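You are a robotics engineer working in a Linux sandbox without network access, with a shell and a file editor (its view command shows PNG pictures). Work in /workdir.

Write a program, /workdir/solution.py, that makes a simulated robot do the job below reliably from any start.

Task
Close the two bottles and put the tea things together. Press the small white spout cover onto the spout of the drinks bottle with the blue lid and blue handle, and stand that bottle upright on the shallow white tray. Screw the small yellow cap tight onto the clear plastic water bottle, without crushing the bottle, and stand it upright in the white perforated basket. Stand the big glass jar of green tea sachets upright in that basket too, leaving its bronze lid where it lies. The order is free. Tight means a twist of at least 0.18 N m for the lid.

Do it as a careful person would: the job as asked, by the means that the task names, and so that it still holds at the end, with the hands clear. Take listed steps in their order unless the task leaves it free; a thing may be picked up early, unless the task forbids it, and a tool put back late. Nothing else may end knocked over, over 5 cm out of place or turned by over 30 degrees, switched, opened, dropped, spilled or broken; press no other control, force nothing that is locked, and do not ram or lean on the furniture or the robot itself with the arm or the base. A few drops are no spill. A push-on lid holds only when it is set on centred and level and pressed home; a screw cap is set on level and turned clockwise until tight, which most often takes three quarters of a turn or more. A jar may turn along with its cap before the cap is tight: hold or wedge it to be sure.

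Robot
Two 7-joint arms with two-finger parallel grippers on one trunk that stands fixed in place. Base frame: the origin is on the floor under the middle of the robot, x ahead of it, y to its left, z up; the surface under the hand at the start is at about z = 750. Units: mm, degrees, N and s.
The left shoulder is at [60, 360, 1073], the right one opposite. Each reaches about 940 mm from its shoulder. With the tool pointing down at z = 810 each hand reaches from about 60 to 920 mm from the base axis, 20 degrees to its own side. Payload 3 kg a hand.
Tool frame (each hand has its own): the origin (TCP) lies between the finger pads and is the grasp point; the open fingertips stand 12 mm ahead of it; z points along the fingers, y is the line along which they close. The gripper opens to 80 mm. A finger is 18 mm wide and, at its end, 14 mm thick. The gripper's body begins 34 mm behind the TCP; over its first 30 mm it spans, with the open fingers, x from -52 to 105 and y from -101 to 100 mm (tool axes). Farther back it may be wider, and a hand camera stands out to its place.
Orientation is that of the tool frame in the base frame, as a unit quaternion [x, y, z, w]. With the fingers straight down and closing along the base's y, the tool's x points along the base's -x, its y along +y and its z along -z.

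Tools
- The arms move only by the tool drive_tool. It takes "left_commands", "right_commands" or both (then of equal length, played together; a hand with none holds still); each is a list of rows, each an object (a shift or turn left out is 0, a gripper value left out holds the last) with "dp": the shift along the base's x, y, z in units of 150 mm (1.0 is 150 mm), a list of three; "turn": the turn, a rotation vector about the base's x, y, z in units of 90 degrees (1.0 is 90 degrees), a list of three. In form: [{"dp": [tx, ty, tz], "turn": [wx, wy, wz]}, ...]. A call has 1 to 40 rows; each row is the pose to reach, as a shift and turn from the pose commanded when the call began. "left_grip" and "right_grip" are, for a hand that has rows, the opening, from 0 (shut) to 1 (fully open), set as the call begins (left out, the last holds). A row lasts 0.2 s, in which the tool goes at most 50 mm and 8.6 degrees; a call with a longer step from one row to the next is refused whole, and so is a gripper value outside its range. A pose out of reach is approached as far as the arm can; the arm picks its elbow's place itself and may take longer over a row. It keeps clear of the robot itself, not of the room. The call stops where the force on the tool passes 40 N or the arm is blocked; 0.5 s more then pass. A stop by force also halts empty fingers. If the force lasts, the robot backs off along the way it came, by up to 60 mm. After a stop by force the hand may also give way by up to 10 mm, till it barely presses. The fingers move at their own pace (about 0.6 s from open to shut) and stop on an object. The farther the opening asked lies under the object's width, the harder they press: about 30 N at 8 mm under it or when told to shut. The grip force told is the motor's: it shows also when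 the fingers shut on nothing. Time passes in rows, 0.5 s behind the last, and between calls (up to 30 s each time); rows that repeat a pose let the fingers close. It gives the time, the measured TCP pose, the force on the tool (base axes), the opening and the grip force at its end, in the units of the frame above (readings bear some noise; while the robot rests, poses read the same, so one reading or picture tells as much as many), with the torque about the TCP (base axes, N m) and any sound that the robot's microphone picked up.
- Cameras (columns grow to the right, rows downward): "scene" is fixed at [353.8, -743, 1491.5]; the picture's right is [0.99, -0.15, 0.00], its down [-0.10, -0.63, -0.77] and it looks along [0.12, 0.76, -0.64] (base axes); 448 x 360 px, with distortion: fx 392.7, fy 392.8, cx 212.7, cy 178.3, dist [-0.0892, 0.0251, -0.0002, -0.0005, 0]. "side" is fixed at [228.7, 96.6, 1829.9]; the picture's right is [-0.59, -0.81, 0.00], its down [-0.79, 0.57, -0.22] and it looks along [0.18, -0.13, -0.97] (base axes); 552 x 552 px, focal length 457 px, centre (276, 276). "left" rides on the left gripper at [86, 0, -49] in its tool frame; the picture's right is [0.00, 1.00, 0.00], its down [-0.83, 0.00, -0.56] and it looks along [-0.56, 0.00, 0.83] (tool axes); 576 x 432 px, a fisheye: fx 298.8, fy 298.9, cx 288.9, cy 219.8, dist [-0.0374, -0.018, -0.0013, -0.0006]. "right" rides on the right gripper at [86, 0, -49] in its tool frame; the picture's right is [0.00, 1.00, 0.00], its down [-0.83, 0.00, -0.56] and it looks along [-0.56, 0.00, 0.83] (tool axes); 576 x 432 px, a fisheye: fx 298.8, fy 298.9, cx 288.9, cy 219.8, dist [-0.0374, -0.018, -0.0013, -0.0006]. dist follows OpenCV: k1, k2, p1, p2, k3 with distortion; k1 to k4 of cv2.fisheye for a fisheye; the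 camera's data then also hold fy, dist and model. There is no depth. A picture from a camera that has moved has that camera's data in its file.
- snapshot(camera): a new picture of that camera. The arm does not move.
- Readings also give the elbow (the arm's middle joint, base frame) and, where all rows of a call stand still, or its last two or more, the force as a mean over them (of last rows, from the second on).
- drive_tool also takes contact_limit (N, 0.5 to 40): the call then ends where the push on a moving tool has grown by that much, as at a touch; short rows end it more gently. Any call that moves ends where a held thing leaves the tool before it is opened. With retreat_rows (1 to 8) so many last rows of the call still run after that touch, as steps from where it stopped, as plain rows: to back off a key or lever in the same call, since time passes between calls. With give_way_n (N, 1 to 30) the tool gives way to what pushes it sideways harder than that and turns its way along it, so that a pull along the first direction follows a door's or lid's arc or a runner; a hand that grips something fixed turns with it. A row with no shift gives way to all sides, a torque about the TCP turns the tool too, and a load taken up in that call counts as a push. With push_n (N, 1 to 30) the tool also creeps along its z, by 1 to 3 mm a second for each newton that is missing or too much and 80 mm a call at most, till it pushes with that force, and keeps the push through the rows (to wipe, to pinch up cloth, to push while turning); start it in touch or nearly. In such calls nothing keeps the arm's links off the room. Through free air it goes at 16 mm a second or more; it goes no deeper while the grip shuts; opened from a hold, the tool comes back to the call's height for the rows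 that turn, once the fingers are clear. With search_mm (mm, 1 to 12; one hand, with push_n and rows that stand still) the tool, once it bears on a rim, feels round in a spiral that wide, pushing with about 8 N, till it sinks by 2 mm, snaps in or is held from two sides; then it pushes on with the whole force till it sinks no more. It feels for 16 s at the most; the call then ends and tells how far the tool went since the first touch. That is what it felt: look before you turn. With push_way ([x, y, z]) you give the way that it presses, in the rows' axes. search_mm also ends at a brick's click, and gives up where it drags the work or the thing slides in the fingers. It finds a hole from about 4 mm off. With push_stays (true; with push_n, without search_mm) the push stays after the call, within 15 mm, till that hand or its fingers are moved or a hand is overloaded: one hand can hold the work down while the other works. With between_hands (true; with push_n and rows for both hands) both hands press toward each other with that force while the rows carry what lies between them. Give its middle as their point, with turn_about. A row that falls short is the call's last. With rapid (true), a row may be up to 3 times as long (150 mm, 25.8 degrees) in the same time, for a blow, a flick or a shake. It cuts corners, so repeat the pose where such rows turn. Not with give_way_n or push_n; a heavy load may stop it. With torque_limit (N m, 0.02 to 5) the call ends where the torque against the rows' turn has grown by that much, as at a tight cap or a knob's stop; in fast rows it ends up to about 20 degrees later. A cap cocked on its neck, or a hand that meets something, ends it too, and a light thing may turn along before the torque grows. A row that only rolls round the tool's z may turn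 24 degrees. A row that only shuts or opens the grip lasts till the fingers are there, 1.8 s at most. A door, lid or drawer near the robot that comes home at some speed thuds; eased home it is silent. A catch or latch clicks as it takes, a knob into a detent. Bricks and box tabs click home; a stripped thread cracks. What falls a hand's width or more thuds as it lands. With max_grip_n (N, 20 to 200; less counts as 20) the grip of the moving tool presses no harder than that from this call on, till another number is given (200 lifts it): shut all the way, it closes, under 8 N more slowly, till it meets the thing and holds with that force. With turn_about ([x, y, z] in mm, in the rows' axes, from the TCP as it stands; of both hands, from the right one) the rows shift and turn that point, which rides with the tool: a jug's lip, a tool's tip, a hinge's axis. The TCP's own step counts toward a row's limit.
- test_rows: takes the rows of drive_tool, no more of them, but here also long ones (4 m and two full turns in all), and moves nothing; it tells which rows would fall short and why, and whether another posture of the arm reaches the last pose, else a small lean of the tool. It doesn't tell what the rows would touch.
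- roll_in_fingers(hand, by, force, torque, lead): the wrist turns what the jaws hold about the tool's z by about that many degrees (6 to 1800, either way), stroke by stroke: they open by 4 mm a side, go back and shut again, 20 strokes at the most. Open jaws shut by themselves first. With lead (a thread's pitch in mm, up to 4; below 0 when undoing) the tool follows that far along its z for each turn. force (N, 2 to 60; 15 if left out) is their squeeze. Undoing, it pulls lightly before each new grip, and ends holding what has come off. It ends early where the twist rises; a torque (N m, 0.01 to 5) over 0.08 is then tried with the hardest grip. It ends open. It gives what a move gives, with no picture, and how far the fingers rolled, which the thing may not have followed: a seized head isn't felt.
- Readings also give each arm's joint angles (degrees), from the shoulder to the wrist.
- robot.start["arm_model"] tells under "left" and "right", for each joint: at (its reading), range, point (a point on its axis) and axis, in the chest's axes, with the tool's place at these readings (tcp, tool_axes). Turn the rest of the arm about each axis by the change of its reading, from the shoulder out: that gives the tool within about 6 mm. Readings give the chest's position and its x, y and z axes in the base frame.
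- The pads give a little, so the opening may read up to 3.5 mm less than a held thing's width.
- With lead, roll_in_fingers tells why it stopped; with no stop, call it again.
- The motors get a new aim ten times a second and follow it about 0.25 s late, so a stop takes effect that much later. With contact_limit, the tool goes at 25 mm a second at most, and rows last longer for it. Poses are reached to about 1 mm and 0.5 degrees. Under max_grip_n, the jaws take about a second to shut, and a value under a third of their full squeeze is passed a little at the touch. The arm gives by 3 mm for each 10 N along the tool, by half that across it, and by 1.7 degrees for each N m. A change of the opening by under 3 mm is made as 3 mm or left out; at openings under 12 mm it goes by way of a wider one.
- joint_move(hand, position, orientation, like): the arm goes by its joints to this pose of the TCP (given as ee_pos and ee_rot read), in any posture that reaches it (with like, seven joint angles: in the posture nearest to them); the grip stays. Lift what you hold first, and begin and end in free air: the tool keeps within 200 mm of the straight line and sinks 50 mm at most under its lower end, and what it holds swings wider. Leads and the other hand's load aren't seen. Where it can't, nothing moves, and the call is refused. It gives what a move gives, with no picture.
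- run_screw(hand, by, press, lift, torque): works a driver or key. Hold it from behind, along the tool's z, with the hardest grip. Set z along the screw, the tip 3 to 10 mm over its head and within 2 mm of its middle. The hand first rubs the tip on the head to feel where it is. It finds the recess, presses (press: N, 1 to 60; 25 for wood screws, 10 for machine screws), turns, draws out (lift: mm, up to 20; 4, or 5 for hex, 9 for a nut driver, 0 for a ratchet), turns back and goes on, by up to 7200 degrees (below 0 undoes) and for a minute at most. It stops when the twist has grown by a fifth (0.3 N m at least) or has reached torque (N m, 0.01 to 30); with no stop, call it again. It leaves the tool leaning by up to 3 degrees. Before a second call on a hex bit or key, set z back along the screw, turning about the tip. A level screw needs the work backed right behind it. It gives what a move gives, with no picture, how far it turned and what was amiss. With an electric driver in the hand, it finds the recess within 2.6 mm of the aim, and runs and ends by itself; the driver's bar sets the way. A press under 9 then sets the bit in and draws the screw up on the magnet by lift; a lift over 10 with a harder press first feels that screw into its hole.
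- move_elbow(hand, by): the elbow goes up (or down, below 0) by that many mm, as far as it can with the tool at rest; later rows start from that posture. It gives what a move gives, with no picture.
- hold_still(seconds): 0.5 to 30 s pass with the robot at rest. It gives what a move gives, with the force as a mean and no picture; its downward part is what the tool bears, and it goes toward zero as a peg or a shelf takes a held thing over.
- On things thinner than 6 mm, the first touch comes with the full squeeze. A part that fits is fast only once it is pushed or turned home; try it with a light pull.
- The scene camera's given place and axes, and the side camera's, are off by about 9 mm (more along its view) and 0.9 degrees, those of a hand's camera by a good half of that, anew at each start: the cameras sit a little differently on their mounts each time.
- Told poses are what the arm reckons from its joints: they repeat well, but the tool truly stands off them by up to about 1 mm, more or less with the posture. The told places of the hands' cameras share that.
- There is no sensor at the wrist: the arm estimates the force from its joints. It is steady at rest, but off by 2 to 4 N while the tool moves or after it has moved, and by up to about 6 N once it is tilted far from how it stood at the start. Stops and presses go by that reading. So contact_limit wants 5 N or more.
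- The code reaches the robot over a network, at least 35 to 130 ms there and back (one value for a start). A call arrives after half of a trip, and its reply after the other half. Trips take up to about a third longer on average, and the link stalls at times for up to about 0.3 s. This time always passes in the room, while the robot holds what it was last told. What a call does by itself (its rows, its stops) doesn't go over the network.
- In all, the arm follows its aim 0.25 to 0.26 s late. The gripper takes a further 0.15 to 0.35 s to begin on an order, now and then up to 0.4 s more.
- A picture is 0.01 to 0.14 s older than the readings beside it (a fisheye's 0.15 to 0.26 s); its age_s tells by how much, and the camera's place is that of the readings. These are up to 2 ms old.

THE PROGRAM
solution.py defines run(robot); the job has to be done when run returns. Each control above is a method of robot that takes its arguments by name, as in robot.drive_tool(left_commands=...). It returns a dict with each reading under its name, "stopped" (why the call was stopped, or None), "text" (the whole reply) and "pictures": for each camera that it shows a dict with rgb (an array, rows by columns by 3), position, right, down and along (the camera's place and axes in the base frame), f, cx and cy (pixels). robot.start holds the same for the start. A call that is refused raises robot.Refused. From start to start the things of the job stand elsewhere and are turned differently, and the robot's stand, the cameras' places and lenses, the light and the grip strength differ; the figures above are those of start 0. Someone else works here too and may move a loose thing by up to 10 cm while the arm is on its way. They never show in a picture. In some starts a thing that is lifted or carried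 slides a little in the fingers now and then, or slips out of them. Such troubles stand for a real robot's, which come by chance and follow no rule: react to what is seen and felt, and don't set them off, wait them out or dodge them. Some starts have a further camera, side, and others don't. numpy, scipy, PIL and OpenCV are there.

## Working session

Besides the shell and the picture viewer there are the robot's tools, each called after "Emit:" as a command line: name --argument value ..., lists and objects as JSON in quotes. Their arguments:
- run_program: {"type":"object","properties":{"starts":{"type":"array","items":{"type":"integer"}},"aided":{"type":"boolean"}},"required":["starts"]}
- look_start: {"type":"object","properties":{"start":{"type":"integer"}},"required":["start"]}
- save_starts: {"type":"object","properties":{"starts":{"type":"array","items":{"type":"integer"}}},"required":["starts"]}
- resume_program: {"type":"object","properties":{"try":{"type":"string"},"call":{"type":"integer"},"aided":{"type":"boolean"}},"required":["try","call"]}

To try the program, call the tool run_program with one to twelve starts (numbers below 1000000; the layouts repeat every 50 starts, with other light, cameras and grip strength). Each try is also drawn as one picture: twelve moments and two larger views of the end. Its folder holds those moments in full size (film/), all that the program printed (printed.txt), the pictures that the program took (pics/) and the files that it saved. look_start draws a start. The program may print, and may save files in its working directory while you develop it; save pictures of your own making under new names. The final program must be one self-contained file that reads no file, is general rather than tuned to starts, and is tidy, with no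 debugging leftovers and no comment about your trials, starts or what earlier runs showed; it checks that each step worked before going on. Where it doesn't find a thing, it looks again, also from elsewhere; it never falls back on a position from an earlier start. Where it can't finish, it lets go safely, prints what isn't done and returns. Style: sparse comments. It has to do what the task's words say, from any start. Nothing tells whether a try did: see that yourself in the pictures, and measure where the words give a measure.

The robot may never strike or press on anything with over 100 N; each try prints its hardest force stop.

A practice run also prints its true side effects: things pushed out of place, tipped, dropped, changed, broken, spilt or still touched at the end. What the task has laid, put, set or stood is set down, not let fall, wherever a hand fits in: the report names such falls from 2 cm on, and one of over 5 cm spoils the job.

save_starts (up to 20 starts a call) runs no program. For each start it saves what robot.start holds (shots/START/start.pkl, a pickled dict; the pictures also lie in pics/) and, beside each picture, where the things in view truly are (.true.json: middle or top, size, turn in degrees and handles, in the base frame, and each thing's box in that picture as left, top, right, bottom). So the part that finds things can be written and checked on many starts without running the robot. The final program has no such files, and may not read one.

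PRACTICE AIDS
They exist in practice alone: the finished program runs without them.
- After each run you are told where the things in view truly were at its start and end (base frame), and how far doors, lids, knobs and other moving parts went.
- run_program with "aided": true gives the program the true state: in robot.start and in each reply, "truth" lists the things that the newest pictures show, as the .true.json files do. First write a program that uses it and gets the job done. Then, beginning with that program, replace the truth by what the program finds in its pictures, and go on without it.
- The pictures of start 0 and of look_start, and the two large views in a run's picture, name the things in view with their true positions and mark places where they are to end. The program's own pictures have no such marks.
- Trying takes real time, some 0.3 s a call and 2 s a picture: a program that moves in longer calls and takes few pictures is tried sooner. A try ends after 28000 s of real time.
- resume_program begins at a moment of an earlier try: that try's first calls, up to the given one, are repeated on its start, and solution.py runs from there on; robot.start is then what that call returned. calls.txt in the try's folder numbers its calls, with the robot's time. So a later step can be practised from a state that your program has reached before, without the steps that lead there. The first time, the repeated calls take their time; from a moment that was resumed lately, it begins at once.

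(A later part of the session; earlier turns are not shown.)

```bash
cd /workdir && ls && wc -l src/*.py && cat src/10_geom.py
```

```text
dev
pics
runs
shots
solution.py
src
start0
view
  292 src/10_geom.py
  302 src/20_rig.py
   90 src/25_view.py
   88 src/27_outline.py
   71 src/28_calib.py
  326 src/30_eyes.py
  505 src/40_job.py
 1674 total
"""Close the two bottles and put the tea things together. Units: mm, degrees, N.

A hand pose is [x, y, z, heading, lean]: the tool leans from straight down toward
its heading, so the line along which the fingers close always stays level.
"""
from collections import Counter
from contextlib import contextmanager, suppress
from itertools import combinations, islice

import cv2
import numpy as np
from scipy.optimize import least_squares
from scipy.sparse import csr_matrix
from scipy.sparse.csgraph import dijkstra
from scipy.spatial import cKDTree
from scipy.spatial.transform import Rotation

TABLE = 750.0
HANDS = ("left", "right")
SIDE = {"left": 1, "right": -1}
OTHER = {"left": "right", "right": "left"}
UP = np.array([0.0, 0, 1, 0, 0])
HOVER = 60.0

# Upright things as stacks of (radius, height of the top).
ROUND = {
    "water": [(33, 145), (26, 170), (17, 216)],
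    "jar": [(63, 162), (51, 175), (42, 200)],
    "blue": [(43, 172), (20, 194)],
    "cap": [(16, 13)],
    "cover": [(12, 31)],
}
# Open containers as (length, width, height of the rim, height of the floor).
BOXES = {"basket": (287, 199, 81, 3), "tray": (170, 110, 22, 4)}
# How far up its axis a thing is taken when it lies on its side.
WAIST = {"water": 210.0, "blue": 186.0, "cap": 6.5, "cover": 15.5}
PARTS = {"water": "cap", "blue": "cover"}
JAR_RIM = 39.0
MOUTH_Z = 213.0
LID_Z, SPOUT_Z = 171.0, 193.0
SPOUT = (2.7, -7.3)

# Room to leave for the clutter round the work area, from the table's near left corner:
# (x from, x to, y from, y to, height of the underside, height of the top).
CLUTTER = [
    (355, 900, -105, 300, 0, 155),
    (520, 900, -102, 300, 0, 290),
    (610, 900, -125, 300, 0, 290),
    (375, 900, -10, 300, 0, 545),
    (355, 730, -115, 300, 510, 565),
    (660, 900, -460, -125, 0, 125),
    (280, 900, -1300, -880, 0, 160),
    (290, 900, -1300, -880, 0, 420),
    (845, 1000, -1500, 500, 0, 1000),
]


class Setback(Exception):
    """A step didn't go as planned and has to be tried afresh."""


def unit(v):
    return v / np.linalg.norm(v, axis=-1, keepdims=True)


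def heading(angle):
    a = np.radians(angle)
    return np.stack([np.cos(a), np.sin(a)], -1)


def bearing(xy):
    return np.degrees(np.arctan2(xy[1], xy[0]))


def turned(xy, angle):
    c, s = np.moveaxis(heading(angle), -1, 0)
    x, y = np.moveaxis(np.asarray(xy, float), -1, 0)
    return np.stack([c * x - s * y, s * x + c * y], -1)


def wrap(angle, period=360.0):
    return (angle + period / 2) % period - period / 2


def tool_axes(pose):
    ca, sa = np.moveaxis(heading(pose[..., 3]), -1, 0)
    ct, st = np.moveaxis(heading(pose[..., 4]), -1, 0)
    rows = [[-ca * ct, -sa, ca * st], [-sa * ct, ca, sa * st], [-st, 0 * st, -ct]]
    return np.stack([np.stack(r, -1) for r in rows], -2)


def make_pose(xy, z, az, lean=0.0):
    xy = np.asarray(xy, float)
    return np.stack(np.broadcast_arrays(xy[..., 0], xy[..., 1], z, az, lean), -1).astype(float)


def at_height(xy, z):
    return make_pose(xy, z, 0)[..., :3]


def mesh(*axes):
    return np.stack(np.meshgrid(*axes, indexing="ij"), -1).reshape(-1, len(axes)).astype(float)


def sample_path(points, step, turn):
    out = []
    for a, b in zip(points[:-1], points[1:]):
        n = max(1, int(np.ceil(max(np.linalg.norm((b - a)[:3]) / step, np.linalg.norm((b - a)[3:]) / turn))))
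        out.extend(a + (b - a) * k / n for k in range(1, n + 1))
    return np.array(out)


# Balls (x, y, z, radius) that cover the hand, in the tool frame.
HAND_BALLS = np.array(
    [(0, y, z, r) for y in (-80, -40, 0, 40, 80) for z, r in ((-56, 25), (-86, 30))]
    + [(91, 0, -65, 21), (55, 0, -80, 12), (-40, 0, -60, 21), (0, 0, -132, 48)]
    + [(x, y, -135, 26) for x in (-20, 20) for y in (-70, 70)], float)


def finger_balls(gap):
    return np.array([(0, s * (gap / 2 + y), z, r) for s in (-1, 1) for y, z, r in ((7, 3, 10), (16, -21, 13))])


def place_balls(poses, balls):
    return poses[..., None, :3] + np.einsum("...ij,bj->...bi", tool_axes(poses), balls[:, :3])


class Arm:
    """Kinematics of one arm and balls that cover its links."""

    def __init__(self, model, chest):
        self.rest = np.radians(model["at"])
        self.low, self.high = np.radians(model["range"]).T
        self.points = np.array(model["point"], float) + chest
        self.axes = unit(np.array(model["axis"], float))
        self.tcp = np.array(model["tcp"], float) + chest
        self.tool = Rotation.from_matrix(np.array(model["tool_axes"]).T).as_matrix()
        self.cross = np.cross(np.eye(3), self.axes[:, None])
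        shoulder, _, upper, elbow, wrist = self.points[:5]
        hinge, inward = (a * np.sign(-a[1] * shoulder[1]) for a in self.axes[[3, 5]])
        fore = self.axes[4] * np.sign(self.axes[4] @ (wrist - elbow))
        balls = [(2, shoulder + (upper - shoulder) * k, 66) for k in (0.3, 0.55, 0.8)]
        balls += [(3, elbow + hinge * k, 62) for k in (-55, 0, 55)]
        balls += [(4, wrist - fore * k + inward * s, r) for k, s, r in
                  ((300, 0, 62), (240, 0, 62), (180, 45, 52), (125, 88, 36), (70, 88, 38), (0, 70, 60))]
        balls += [(5, wrist, 58)]
        balls += [(5, self.tcp - self.tool[:, 2] * k, r) for k, r in ((255, 50), (215, 54), (170, 48))]
        balls += [(6, self.tcp + self.tool @ b[:3], b[3]) for b in HAND_BALLS]
        self.link, self.centres, self.radii = (np.array(c) for c in zip(*balls))

    def frames(self, q):
        d = (q - self.rest)[..., None, None]
        joint = np.eye(3) + np.sin(d) * self.cross + (1 - np.cos(d)) * (self.cross @ self.cross)
        rot, shift = np.empty(joint.shape), np.empty(joint.shape[:-1])
        r, t = np.eye(3), np.zeros(3)
        for i, p in enumerate(self.points):
            j = joint[..., i, :, :]
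            t = t + (r @ (p - j @ p)[..., None])[..., 0]
            r = r @ j
            rot[..., i, :, :], shift[..., i, :] = r, t
        return rot, shift

    def balls(self, q):
        rot, shift = self.frames(q)
        return (rot[..., self.link, :, :] @ self.centres[..., None])[..., 0] + shift[..., self.link, :]

    def solve(self, poses, q, rounds=12):
        """Joint angles near q for each pose, and how far each falls short."""
        goal = tool_axes(poses)
        q = np.array(np.broadcast_to(q, (len(poses), 7)))
        for k in range(rounds + 1):
            rot, shift = self.frames(q)
            tcp = rot[:, 6] @ self.tcp + shift[:, 6]
            twist = Rotation.from_matrix(goal @ (rot[:, 6] @ self.tool).transpose(0, 2, 1)).as_rotvec()
            error = np.c_[poses[:, :3] - tcp, 300 * twist]
            short = np.linalg.norm(error, axis=1)
            if k == rounds or short.max() < 0.5:
                return q, short
            axes = (rot @ self.axes[..., None])[..., 0]
            points = (rot @ self.points[..., None])[..., 0] + shift
            jac = np.concatenate([np.cross(axes, tcp[:, None] - points), 300 * axes], 2)
            eased = jac * np.clip(np.minimum(q - self.low, self.high - q) / 0.25, 0.05, 1)[..., None]
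            error *= np.minimum(1, 120 / (short + 1e-9))[:, None]
            step = eased @ np.linalg.solve(jac.transpose(0, 2, 1) @ eased + 400 * np.eye(6), error[..., None])
            q = np.clip(q + step[..., 0], self.low, self.high)

    def strain(self, q):
        """0 for an easy posture, 1 at full stretch or at a joint's end."""
        spare = np.degrees(np.minimum(q - self.low, self.high - q)).min(-1)
        return np.maximum(np.clip((60 - np.degrees(q[..., 3])) / 28, 0, 2), np.clip((24 - spare) / 20, 0, 2))


class Thing:
    """Where something stands; `grip` is the point it is taken by, from its axis.

    A tilt of 180 is upside down. At 90 it lies with its waist at xy and its top toward yaw.
    """

    def __init__(self, name, xy, yaw=0.0, foot=TABLE, grip=(0.0, 0.0), closed=False, tilt=0):
        self.name, self.yaw, self.foot, self.closed, self.tilt = name, float(yaw), float(foot), closed, tilt
        self.xy, self.grip = np.array(xy, float), np.array(grip, float)

    def pose(self):
        if self.tilt == 90:
            return make_pose(self.xy, self.foot + ROUND[self.name][0][0], self.yaw, -90)
        return make_pose(self.xy, self.foot, self.yaw)

    def columns(self):
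        """Upright cylinders (x, y, radius, top) round the thing."""
        if self.tilt == 90:
            radii, tops = np.array(ROUND[self.name], float).T
            inset = np.minimum(radii, np.diff(tops, prepend=0) / 2)
            out = [(z, 0, r, radii[0] + r) for r, low, high in zip(radii, np.r_[0, tops[:-1]] + inset, tops - inset)
                   for z in np.linspace(low, high, 4)]
            out += [(z, y, 28, 45) for z, y in mesh((60, 115), (-55, 55)) if self.name == "blue"]
            return [(*self.xy + turned((z - WAIST[self.name], y), self.yaw), r, self.foot + h) for z, y, r, h in out]
        out = [(*self.xy, r, self.foot + h) for r, h in ROUND[self.name]]
        if self.name == "blue":
            out.append((*(self.xy + 64 * heading(self.yaw)), 22, self.foot + 155))
        return out

    def hulls(self):
        """Corners of convex bodies that enclose the thing."""
        if self.name in BOXES:
            length, width, height, _ = BOXES[self.name]
            rings = [(self.xy + turned(mesh((-1, 1), (-1, 1)) * (length / 2 + 5, width / 2 + 5), self.yaw), TABLE + height)]
        else:
            rings = [((x, y) + (r + 6) * heading(np.arange(0, 360, 30)), top) for x, y, r, top in self.columns()]
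        return [np.r_[at_height(ring, self.foot), at_height(ring, top + 3)] for ring, top in rings]

    def local(self, xy):
        return turned(np.asarray(xy) - self.xy, -self.yaw)

    def contains(self, xy, radius=0.0):
        return bool((np.abs(self.local(xy)) < np.array(BOXES[self.name][:2]) / 2 - radius).all())


class Solids:
    """Upright rounded boxes: (x, y, yaw, half length, half width, rounding, bottom, top)."""

    def __init__(self, rows):
        rows = np.array(rows, float).reshape(-1, 8)
        self.x, self.y, yaw, self.hx, self.hy, self.rounding, self.bottom, self.top = rows.T
        self.cos, self.sin = heading(yaw).T

    def plan_distance(self, xy):
        dx, dy = xy[..., :1] - self.x, xy[..., 1:2] - self.y
        u = np.abs(self.cos * dx + self.sin * dy) - self.hx
        v = np.abs(self.cos * dy - self.sin * dx) - self.hy
        return np.hypot(np.maximum(u, 0), np.maximum(v, 0)) + np.minimum(np.maximum(u, v), 0) - self.rounding

    def gap(self, centres, radii):
        """Least distance from each set of balls to the solids."""
        d = self.plan_distance(centres)
        h = np.maximum(centres[..., 2:] - self.top, self.bottom - centres[..., 2:])
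        dist = np.hypot(np.maximum(d, 0), np.maximum(h, 0)) + np.minimum(np.maximum(d, h), 0)
        return (dist.min(-1) - radii).min(-1)


class World:
    """What is known of the table and the things on it."""

    def __init__(self):
        self.things = {}
        self.corner = None
        self.litter = []

    def solids(self, without=(), extra=()):
        rows = []
        for t in [t for t in self.things.values() if t.name not in without] + list(extra):
            if t.name in BOXES:
                length, width, height, _ = BOXES[t.name]
                rows.append((*t.xy, t.yaw, length / 2 - 15, width / 2 - 15, 15, 0, TABLE + height))
            else:
                rows += [(x, y, 0, 0, 0, r, 0, top) for x, y, r, top in t.columns()]
        return Solids(rows + self.litter + self.clutter())

    def clutter(self):
        cx, cy = self.corner
        return [(cx + (x0 + x1) / 2, cy + (y0 + y1) / 2, 0, (x1 - x0) / 2, (y1 - y0) / 2, 0, TABLE + z0, TABLE + z1)
                for x0, x1, y0, y1, z0, z1 in CLUTTER]

    def floor(self, xy):
        """The height of what a thing at this place stands on."""
        return TABLE + sum(BOXES[box][3] for box in BOXES if box in self.things and self.things[box].contains(xy))

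    def free_spots(self, radius, without=(), step=25):
        """Places on the bare table with room for a thing of this radius, and the room to spare."""
        cx, cy = self.corner
        spots = mesh(np.arange(cx + radius + 40, cx + 640, step), np.arange(cy - 850, cy - radius - 50, step))
        spare = self.solids(without).plan_distance(spots).min(-1) - radius
        return spots[spare > 20], spare[spare > 20]
```

```bash
cd /workdir && cat src/20_rig.py
```

```text
CELL = 12.0
CELLS = mesh(np.arange(170, 1070, CELL), np.arange(-620, 560, CELL))
LINKS = cKDTree(CELLS).query_pairs(2.3 * CELL, output_type="ndarray").T


def cheapest_path(toll, start, goal):
    """A smooth line over the cells from start to goal for the least toll."""
    a, b = LINKS
    weights = np.linalg.norm(CELLS[a] - CELLS[b], axis=1) * (toll[a] + toll[b]) / 2
    first, last = (np.linalg.norm(CELLS - p, axis=1).argmin() for p in (start, goal))
    graph = csr_matrix((weights, (a, b)), (len(CELLS),) * 2)
    cost, toward = dijkstra(graph, directed=False, indices=last, return_predecessors=True)
    cells = [first]
    while cells[-1] != last:
        cells.append(toward[cells[-1]])
    xy = np.r_[[start], CELLS[cells[1:-1]].reshape(-1, 2), [goal]]
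    xy = np.stack([np.interp(np.arange(0, len(xy) - 0.9, 0.5), np.arange(len(xy)), c) for c in xy.T], 1)
    for _ in range(8):
        xy[1:-1] = (xy[:-2] + 2 * xy[1:-1] + xy[2:]) / 4
    return xy, cost[first]


class Rig:
    """Moves the arms, keeping them clear of the known things and of each other."""

    MARGIN = 10.0

    def __init__(self, robot, world):
        self.robot, self.world = robot, world
        self.state, self.heard, self.tried = robot.start, "", []
        self.rng = np.random.default_rng(0)
        chest = np.array(robot.start["chest position"], float)
        self.arms = {h: Arm(robot.start["arm_model"][h], chest) for h in HANDS}
        self.angles = {h: np.zeros(2) for h in HANDS}
        self.home = {h: make_pose((430, 250 * SIDE[h]), 1130, 0) for h in HANDS}
        self.parked = {h: make_pose((260, 530 * SIDE[h]), 1150, 0) for h in HANDS}
        self.home_q = {h: self.follow(h, [self.home[h]])[0][-1] for h in HANDS}

    def pose(self, hand):
        axes = Rotation.from_quat(self.state[hand + "_ee_rot"]).as_matrix()
        angles = np.degrees(np.arctan2([-axes[0, 1], -axes[2, 0]], [axes[1, 1], -axes[2, 2]]))
        return np.r_[self.state[hand + "_ee_pos"], self.angles[hand] + wrap(angles - self.angles[hand])]

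    def joints(self, hand):
        return np.radians(self.state[hand + "_joint angles"])

    def gap(self, hand):
        return self.state[hand + "_finger_gap"]

    def force(self, hand):
        return np.array(self.state[hand + "_wrist_force"], float)

    def twist(self, hand):
        return self.state[hand + "_moment"][2]

    def call(self, control, **args):
        try:
            self.state = getattr(self.robot, control)(**args)
        except self.robot.Refused as refusal:
            raise Setback(f"{control} was refused: {refusal}") from refusal
        self.heard += " ".join(line for line in self.state["text"].splitlines() if line.startswith("heard"))
        for hand in HANDS:
            self.angles[hand] = self.pose(hand)[3:]
        return self.state

    def drive(self, hand, poses, gap=None, **options):
        """Play the poses as rows; returns why it stopped, or None."""
        poses = np.asarray(poses, float)
        while len(poses):
            now = self.pose(hand)
            n = min(36, np.argmax(np.r_[np.linalg.norm(poses[:, 3:] - now[3:], axis=1), 999] > 150))
            back = Rotation.from_quat(self.state[hand + "_ee_rot"]).inv()
            turns = (Rotation.from_matrix(tool_axes(poses[:n])) * back).as_rotvec(degrees=True)
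            rows = np.c_[(poses[:n, :3] - now[:3]) / 150, turns / 90]
            rows = np.r_[np.linspace(0, rows[0], int(np.linalg.norm(turns[0]) / 8) + 2)[1:-1], rows]
            args = {hand + "_commands": [{"dp": row[:3].tolist(), "turn": row[3:].tolist()} for row in rows]}
            if gap is not None:
                args[hand + "_grip"] = float(np.clip(gap / 80, 0, 1))
            stopped = self.call("drive_tool", **args, **options)["stopped"]
            if stopped:
                return stopped
            poses = poses[n:]
        return None

    def stay(self, hand, rows, gap=None, **options):
        args = {} if gap is None else {hand + "_grip": float(np.clip(gap / 80, 0, 1))}
        return self.call("drive_tool", **{hand + "_commands": [{"dp": [0, 0, 0]}] * rows}, **args, **options)

    def grip(self, hand, gap, **options):
        self.stay(hand, 5, gap, **options)
        return self.gap(hand)

    def move(self, hand, points, gap=None, step=40.0, turn=7.5, within=2.0):
        """Go through the points in free air, and make up what the last one is missed by."""
        points = list(np.atleast_2d(points))
        for _ in range(4):
            path = sample_path([self.pose(hand)] + points, step, turn)
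            stopped = self.drive(hand, np.r_[path, path[-1:]], gap)
            if stopped:
                raise Setback(f"the {hand} arm was stopped on its way: {stopped}")
            points = points[-1:]
            miss = self.pose(hand) - points[0]
            if np.linalg.norm(miss[:3]) < within and np.abs(miss[3:]).max() < 1.0:
                return
        if np.linalg.norm(miss[:3]) > 6 or np.abs(miss[3:]).max() > 3:
            raise Setback(f"the {hand} arm fell short")

    def feel(self, hand, goal, limit=7.0, step=5.0):
        """Move slowly; True if something was touched before the goal."""
        path = sample_path([self.pose(hand), goal], step, 4)
        return bool(self.drive(hand, path, contact_limit=limit))

    def follow(self, hand, points, start=None, q=None, limit=1.0):
        """The postures that the arm would pass through, the poses, and whether all are in reach."""
        arm = self.arms[hand]
        path = sample_path([self.pose(hand) if start is None else start] + list(points), 30, 10)
        q, out, ok = self.joints(hand) if q is None else q, [], True
        for pose in path:
            q, short = arm.solve(pose[None], q)
            out.append(q[0])
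            ok = ok and short[0] < 2 and arm.strain(q[0]) < limit
            if not ok:
                break
        return np.array(out), path[:len(out)], ok

    def postures(self, hand, poses):
        """The posture for each pose as reached from home, and its strain."""
        arm, q, home = self.arms[hand], self.home_q[hand], self.home[hand]
        for k in np.linspace(0.125, 1, 8):
            between = home + (poses - home) * [k, k, k, min(1, 1.5 * k), k * k]
            q, short = arm.solve(between, q, 3 if k < 1 else 10)
        return q, np.where(short < 2, arm.strain(q), 9.0)

    def clearance(self, hand, q, poses, gap, target=None, solids=None, other=None):
        """Room round the arm in each posture; the fingers may come near the target."""
        arm, mate = self.arms[hand], self.arms[OTHER[hand]]
        balls, fingers = arm.balls(q), finger_balls(gap)
        solids = solids or self.world.solids([target])
        room = np.minimum(solids.gap(balls, arm.radii), (balls[..., 2] - arm.radii).min(-1) - TABLE + 4)
        room = np.minimum(room, solids.gap(place_balls(poses, fingers), fingers[:, 3]) + 4)
        if target in self.world.things:
            own = Solids([(x, y, 0, 0, 0, r, 0, top) for x, y, r, top in self.world.things[target].columns()])
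            room = np.minimum(room, own.gap(balls, arm.radii) + 12)
        theirs = mate.balls(self.joints(OTHER[hand]) if other is None else other)
        between = np.linalg.norm(balls[..., None, :] - theirs, axis=-1) - arm.radii[:, None] - mate.radii
        return np.minimum(room, between.min((-1, -2)) - 5)

    def rate(self, hand, poses, gap, rise=60.0, **context):
        """Cost of working at each pose and coming at it from above; inf where that can't be done."""
        arm, above = self.arms[hand], poses + UP * np.reshape(rise, (-1, 1))
        q, strain = self.postures(hand, poses)
        cost = np.zeros(len(poses))
        for used, pose in self.tried:
            cost += 1.5 * (used == hand) * (np.abs(poses - pose) < (20, 20, 20, 25, 15)).all(1)
        ok = strain < 0.9
        if ok.any():
            q, poses, above, strain = q[ok], poses[ok], above[ok], strain[ok]
            room = self.clearance(hand, q, poses, gap, **context)
            for higher in ((poses + above) / 2, above):
                q, short = arm.solve(higher, q)
                strain = np.maximum(strain, np.where(short < 2, arm.strain(q), 9))
                room = np.minimum(room, self.clearance(hand, q, higher, gap, **context))
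            cost[ok] += np.where((strain < 0.9) & (room > self.MARGIN),
                                 3 * strain ** 2 + 3 * np.clip(1 - (room - self.MARGIN) / 30, 0, 1) ** 2, np.inf)
        return np.where(ok, cost, np.inf)

    def routes(self, hand, start, goal):
        """Ways from start to goal, the plain ones first."""
        yield [goal]
        for z in (max(start[2], goal[2]), 1020, 1070, 1130):
            a, b = (np.r_[p[:2], max(z, p[2]), p[3:]] for p in (start, goal))
            yield [a, b, goal]
        yield [a, self.home[hand], b, goal]
        rng, detours = self.rng, []
        for _ in range(300):
            a, b = (p + UP * rng.uniform(0, 60) + np.r_[-rng.uniform(0, 130) * tool_axes(p)[:, 2], 0, 0]
                    * (p[2] < 1120) for p in (start, goal))
            x, y, z, turn, lean = rng.uniform((330, 0, 950, -0.3, -0.5), (620, 520, 1160, 1.3, 1))
            hub = make_pose((x, y * SIDE[hand]), z, start[3] + np.clip(turn, 0, 1) * (goal[3] - start[3]),
                            max(lean, 0) * (start[4] + goal[4]))
            detours.append([a, hub, b, goal] if rng.random() < 0.7 else [hub, goal])
        yield from sorted(detours, key=lambda route: np.linalg.norm(np.diff([start] + route, axis=0), axis=1).sum())

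    def drift(self, hand, q, pose):
        """How far the shoulder and wrist are turned from their usual posture for this pose."""
        return np.degrees(np.abs(q - self.postures(hand, pose[None])[0][0]))[[0, 2, 4]].max()

    def best_route(self, hand, goal, width, onward=(), target=None):
        """A clear route after which the onward poses can be reached, and the drift that it ends with."""
        start = self.pose(hand)
        here = self.clearance(hand, self.joints(hand), start, width)
        allowed = max(45, self.drift(hand, self.joints(hand), start) + 10)
        best = (-np.inf, None, np.inf)
        for count, route in enumerate(self.routes(hand, start, goal)):
            if best[0] >= -count / 15:
                break
            q, path, ok = self.follow(hand, route, limit=np.inf)
            if not ok:
                continue
            room = self.clearance(hand, q, path, width)
            away = [np.linalg.norm((path - p) * [1, 1, 1, 2, 2], axis=1) for p in (start, goal)]
            wanted = np.minimum(30, np.minimum(here - 2 + away[0] / 5, max(room[-1], self.MARGIN) - 3 + away[1] / 5))
            later_q, later, ok = self.follow(hand, [*onward] or [goal], goal, q[-1], 1.1)
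            later_room = self.clearance(hand, later_q, later, width, target).min()
            if ok and (room > min(here - 2, 4)).all() and later_room > 2:
                drift = self.drift(hand, q[-1], goal)
                strain = self.arms[hand].strain(np.r_[q, later_q]).max()
                score = min(0, (room - wanted).min(), later_room - self.MARGIN) - max(0, drift - allowed) / 5
                score -= 20 * (strain > 1) * strain
                best = max(best, (score, route, drift), key=lambda option: option[0])
        return best[1:]

    def travel(self, hand, goal, gap=None, **context):
        route = self.best_route(hand, goal, max(self.gap(hand), gap or 0), **context)[0]
        if route is None:
            raise Setback(f"there is no clear way for the {hand} hand")
        self.move(hand, route, gap)

    def unwind(self, hand):
        """Undo the drift of the shoulder where the upper arm is upright, so that the tool stays put."""
        pose = make_pose((560, 130 * SIDE[hand]), 1130, 0)
        self.travel(hand, pose)
        self.call("move_elbow", hand=hand, by=400)
        usual = self.postures(hand, pose[None])[0][0]
        balls = self.arms[hand].balls(np.linspace(self.joints(hand), usual, 12))[:, -len(HAND_BALLS):]
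        note('unwind', np.degrees(self.joints(hand)), np.abs(balls - balls[0]).max())  #D
        if np.abs(balls - balls[0]).max() < 45:
            self.call("joint_move", hand=hand, position=pose[:3].tolist(), orientation=[0, 1, 0, 0],
                      like=np.degrees(usual).tolist())

    def sidestep(self, hand):
        """Make a short clear move toward an easier posture."""
        start, width, options = self.pose(hand), self.gap(hand), []
        least = min(self.clearance(hand, self.joints(hand), start, width) - 2, self.MARGIN)
        for shift in self.rng.uniform((-130, -130, 0, -40, -30), (130, 130, 90, 40, 30), (150, 5)):
            q, path, ok = self.follow(hand, [start + shift], limit=np.inf)
            room = self.clearance(hand, q, path, width)
            if ok and room.min() > least:
                unease = 60 * self.arms[hand].strain(q[-1]) + self.drift(hand, q[-1], path[-1]) + abs(path[-1, 4])
                options.append((unease - min(room[-1], 60), path[-1]))
        if options:
            self.move(hand, min(options, key=lambda option: option[0])[1])

    def park(self, hand):
        if np.abs(self.pose(hand) - self.parked[hand]).max() < 10:
            return
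        for _ in range(4):
            route, drift = self.best_route(hand, self.parked[hand], self.gap(hand))
            if route is not None:
                break
            note('SIDESTEP', hand, self.pose(hand))  #D
            self.sidestep(hand)
        if drift > 40:
            with suppress(Setback):
                self.unwind(hand)
        self.travel(hand, self.parked[hand])

    def carry_route(self, hand, name, start, goal, q=None, limit=1.1):
        """A low way for the held thing, round tall things and over flat ones, and its cost."""
        thing, solids = self.world.things[name], self.world.solids([name])
        columns = np.array(thing.columns())[[0, -1] if name == "blue" else [0]]
        offsets = turned(columns[:, :2] - start[:2], -start[3])
        height = solids.top - TABLE
        low = height < 100

        def assess(xy):
            gone, left = (np.linalg.norm(xy - p[:2], axis=1) for p in (start, goal))
            az = start[3] + (goal[3] - start[3]) * np.clip(1.4 * gone / (gone + left + 1e-9) - 0.2, 0, 1)
            beside = np.min([solids.plan_distance(xy + turned(o, az)) - c[2] for o, c in zip(offsets, columns)], 0)
            lift = np.where((beside < 18) & low, height + 24, 19).max(1)
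            poses = make_pose(xy, start[2] - (thing.foot - TABLE), az, start[4])
            balls = place_balls(poses + UP * lift[:, None], HAND_BALLS)
            return poses, lift, np.minimum(beside[:, ~low].min(1), solids.gap(balls, HAND_BALLS[:, 3]))

        ends = np.array([start[:2], goal[:2]])
        least = min(12, assess(ends)[2].min() - 2)
        poses, lift, room = assess(CELLS)
        wrist = poses[:, :2] - 250 * np.sin(np.radians(start[4])) * heading(poses[:, 3])
        reach = np.linalg.norm(wrist - self.arms[hand].points[0, :2], axis=1)
        off_table = np.maximum(self.world.corner[0] + 50 - CELLS[:, 0], 0)
        toll = 1 + lift / 40 + 12 * np.clip(1 - room / 40, 0, 1) ** 2 + 500 * (room < least)
        toll += (np.maximum(np.abs(reach - 490) - 240, 0) + off_table) / 5
        xy, cost = cheapest_path(toll, *ends)
        poses, lift, room = assess(xy)
        along = np.r_[0, np.linalg.norm(np.diff(xy, axis=0), axis=1).cumsum()]
        poses[:, 2] += (lift - 1.5 * np.maximum(np.abs(along[:, None] - along) - 12, 0)).max(1)
        qs, path, ok = self.follow(hand, [*poses[:-1:3], goal, goal + UP * HOVER], start, q, limit)
        if ok and room.min() > least - 1 and self.clearance(hand, qs, path, 30, solids=solids).min() > 6:
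            return poses, cost + 3 * self.drift(hand, qs[-1], path[-1])
        return None, np.inf

    def glide(self, hand, poses, speed=16.0):
        """Follow the poses smoothly, speeding up and slowing down gently."""
        poses = np.r_[[self.pose(hand)], poses]
        along = np.r_[0, np.linalg.norm(np.diff(poses, axis=0) * [1, 1, 1, 4, 4], axis=1).cumsum()]
        marks, v = [0.0], 0.0
        while marks[-1] < along[-1]:
            v = min(speed, v + 4, np.sqrt(8 * (along[-1] - marks[-1])) + 1)
            marks.append(min(marks[-1] + v, along[-1]))
        return self.drive(hand, np.stack([np.interp(marks[1:] + marks[-1:], along, c) for c in poses.T], 1))
```

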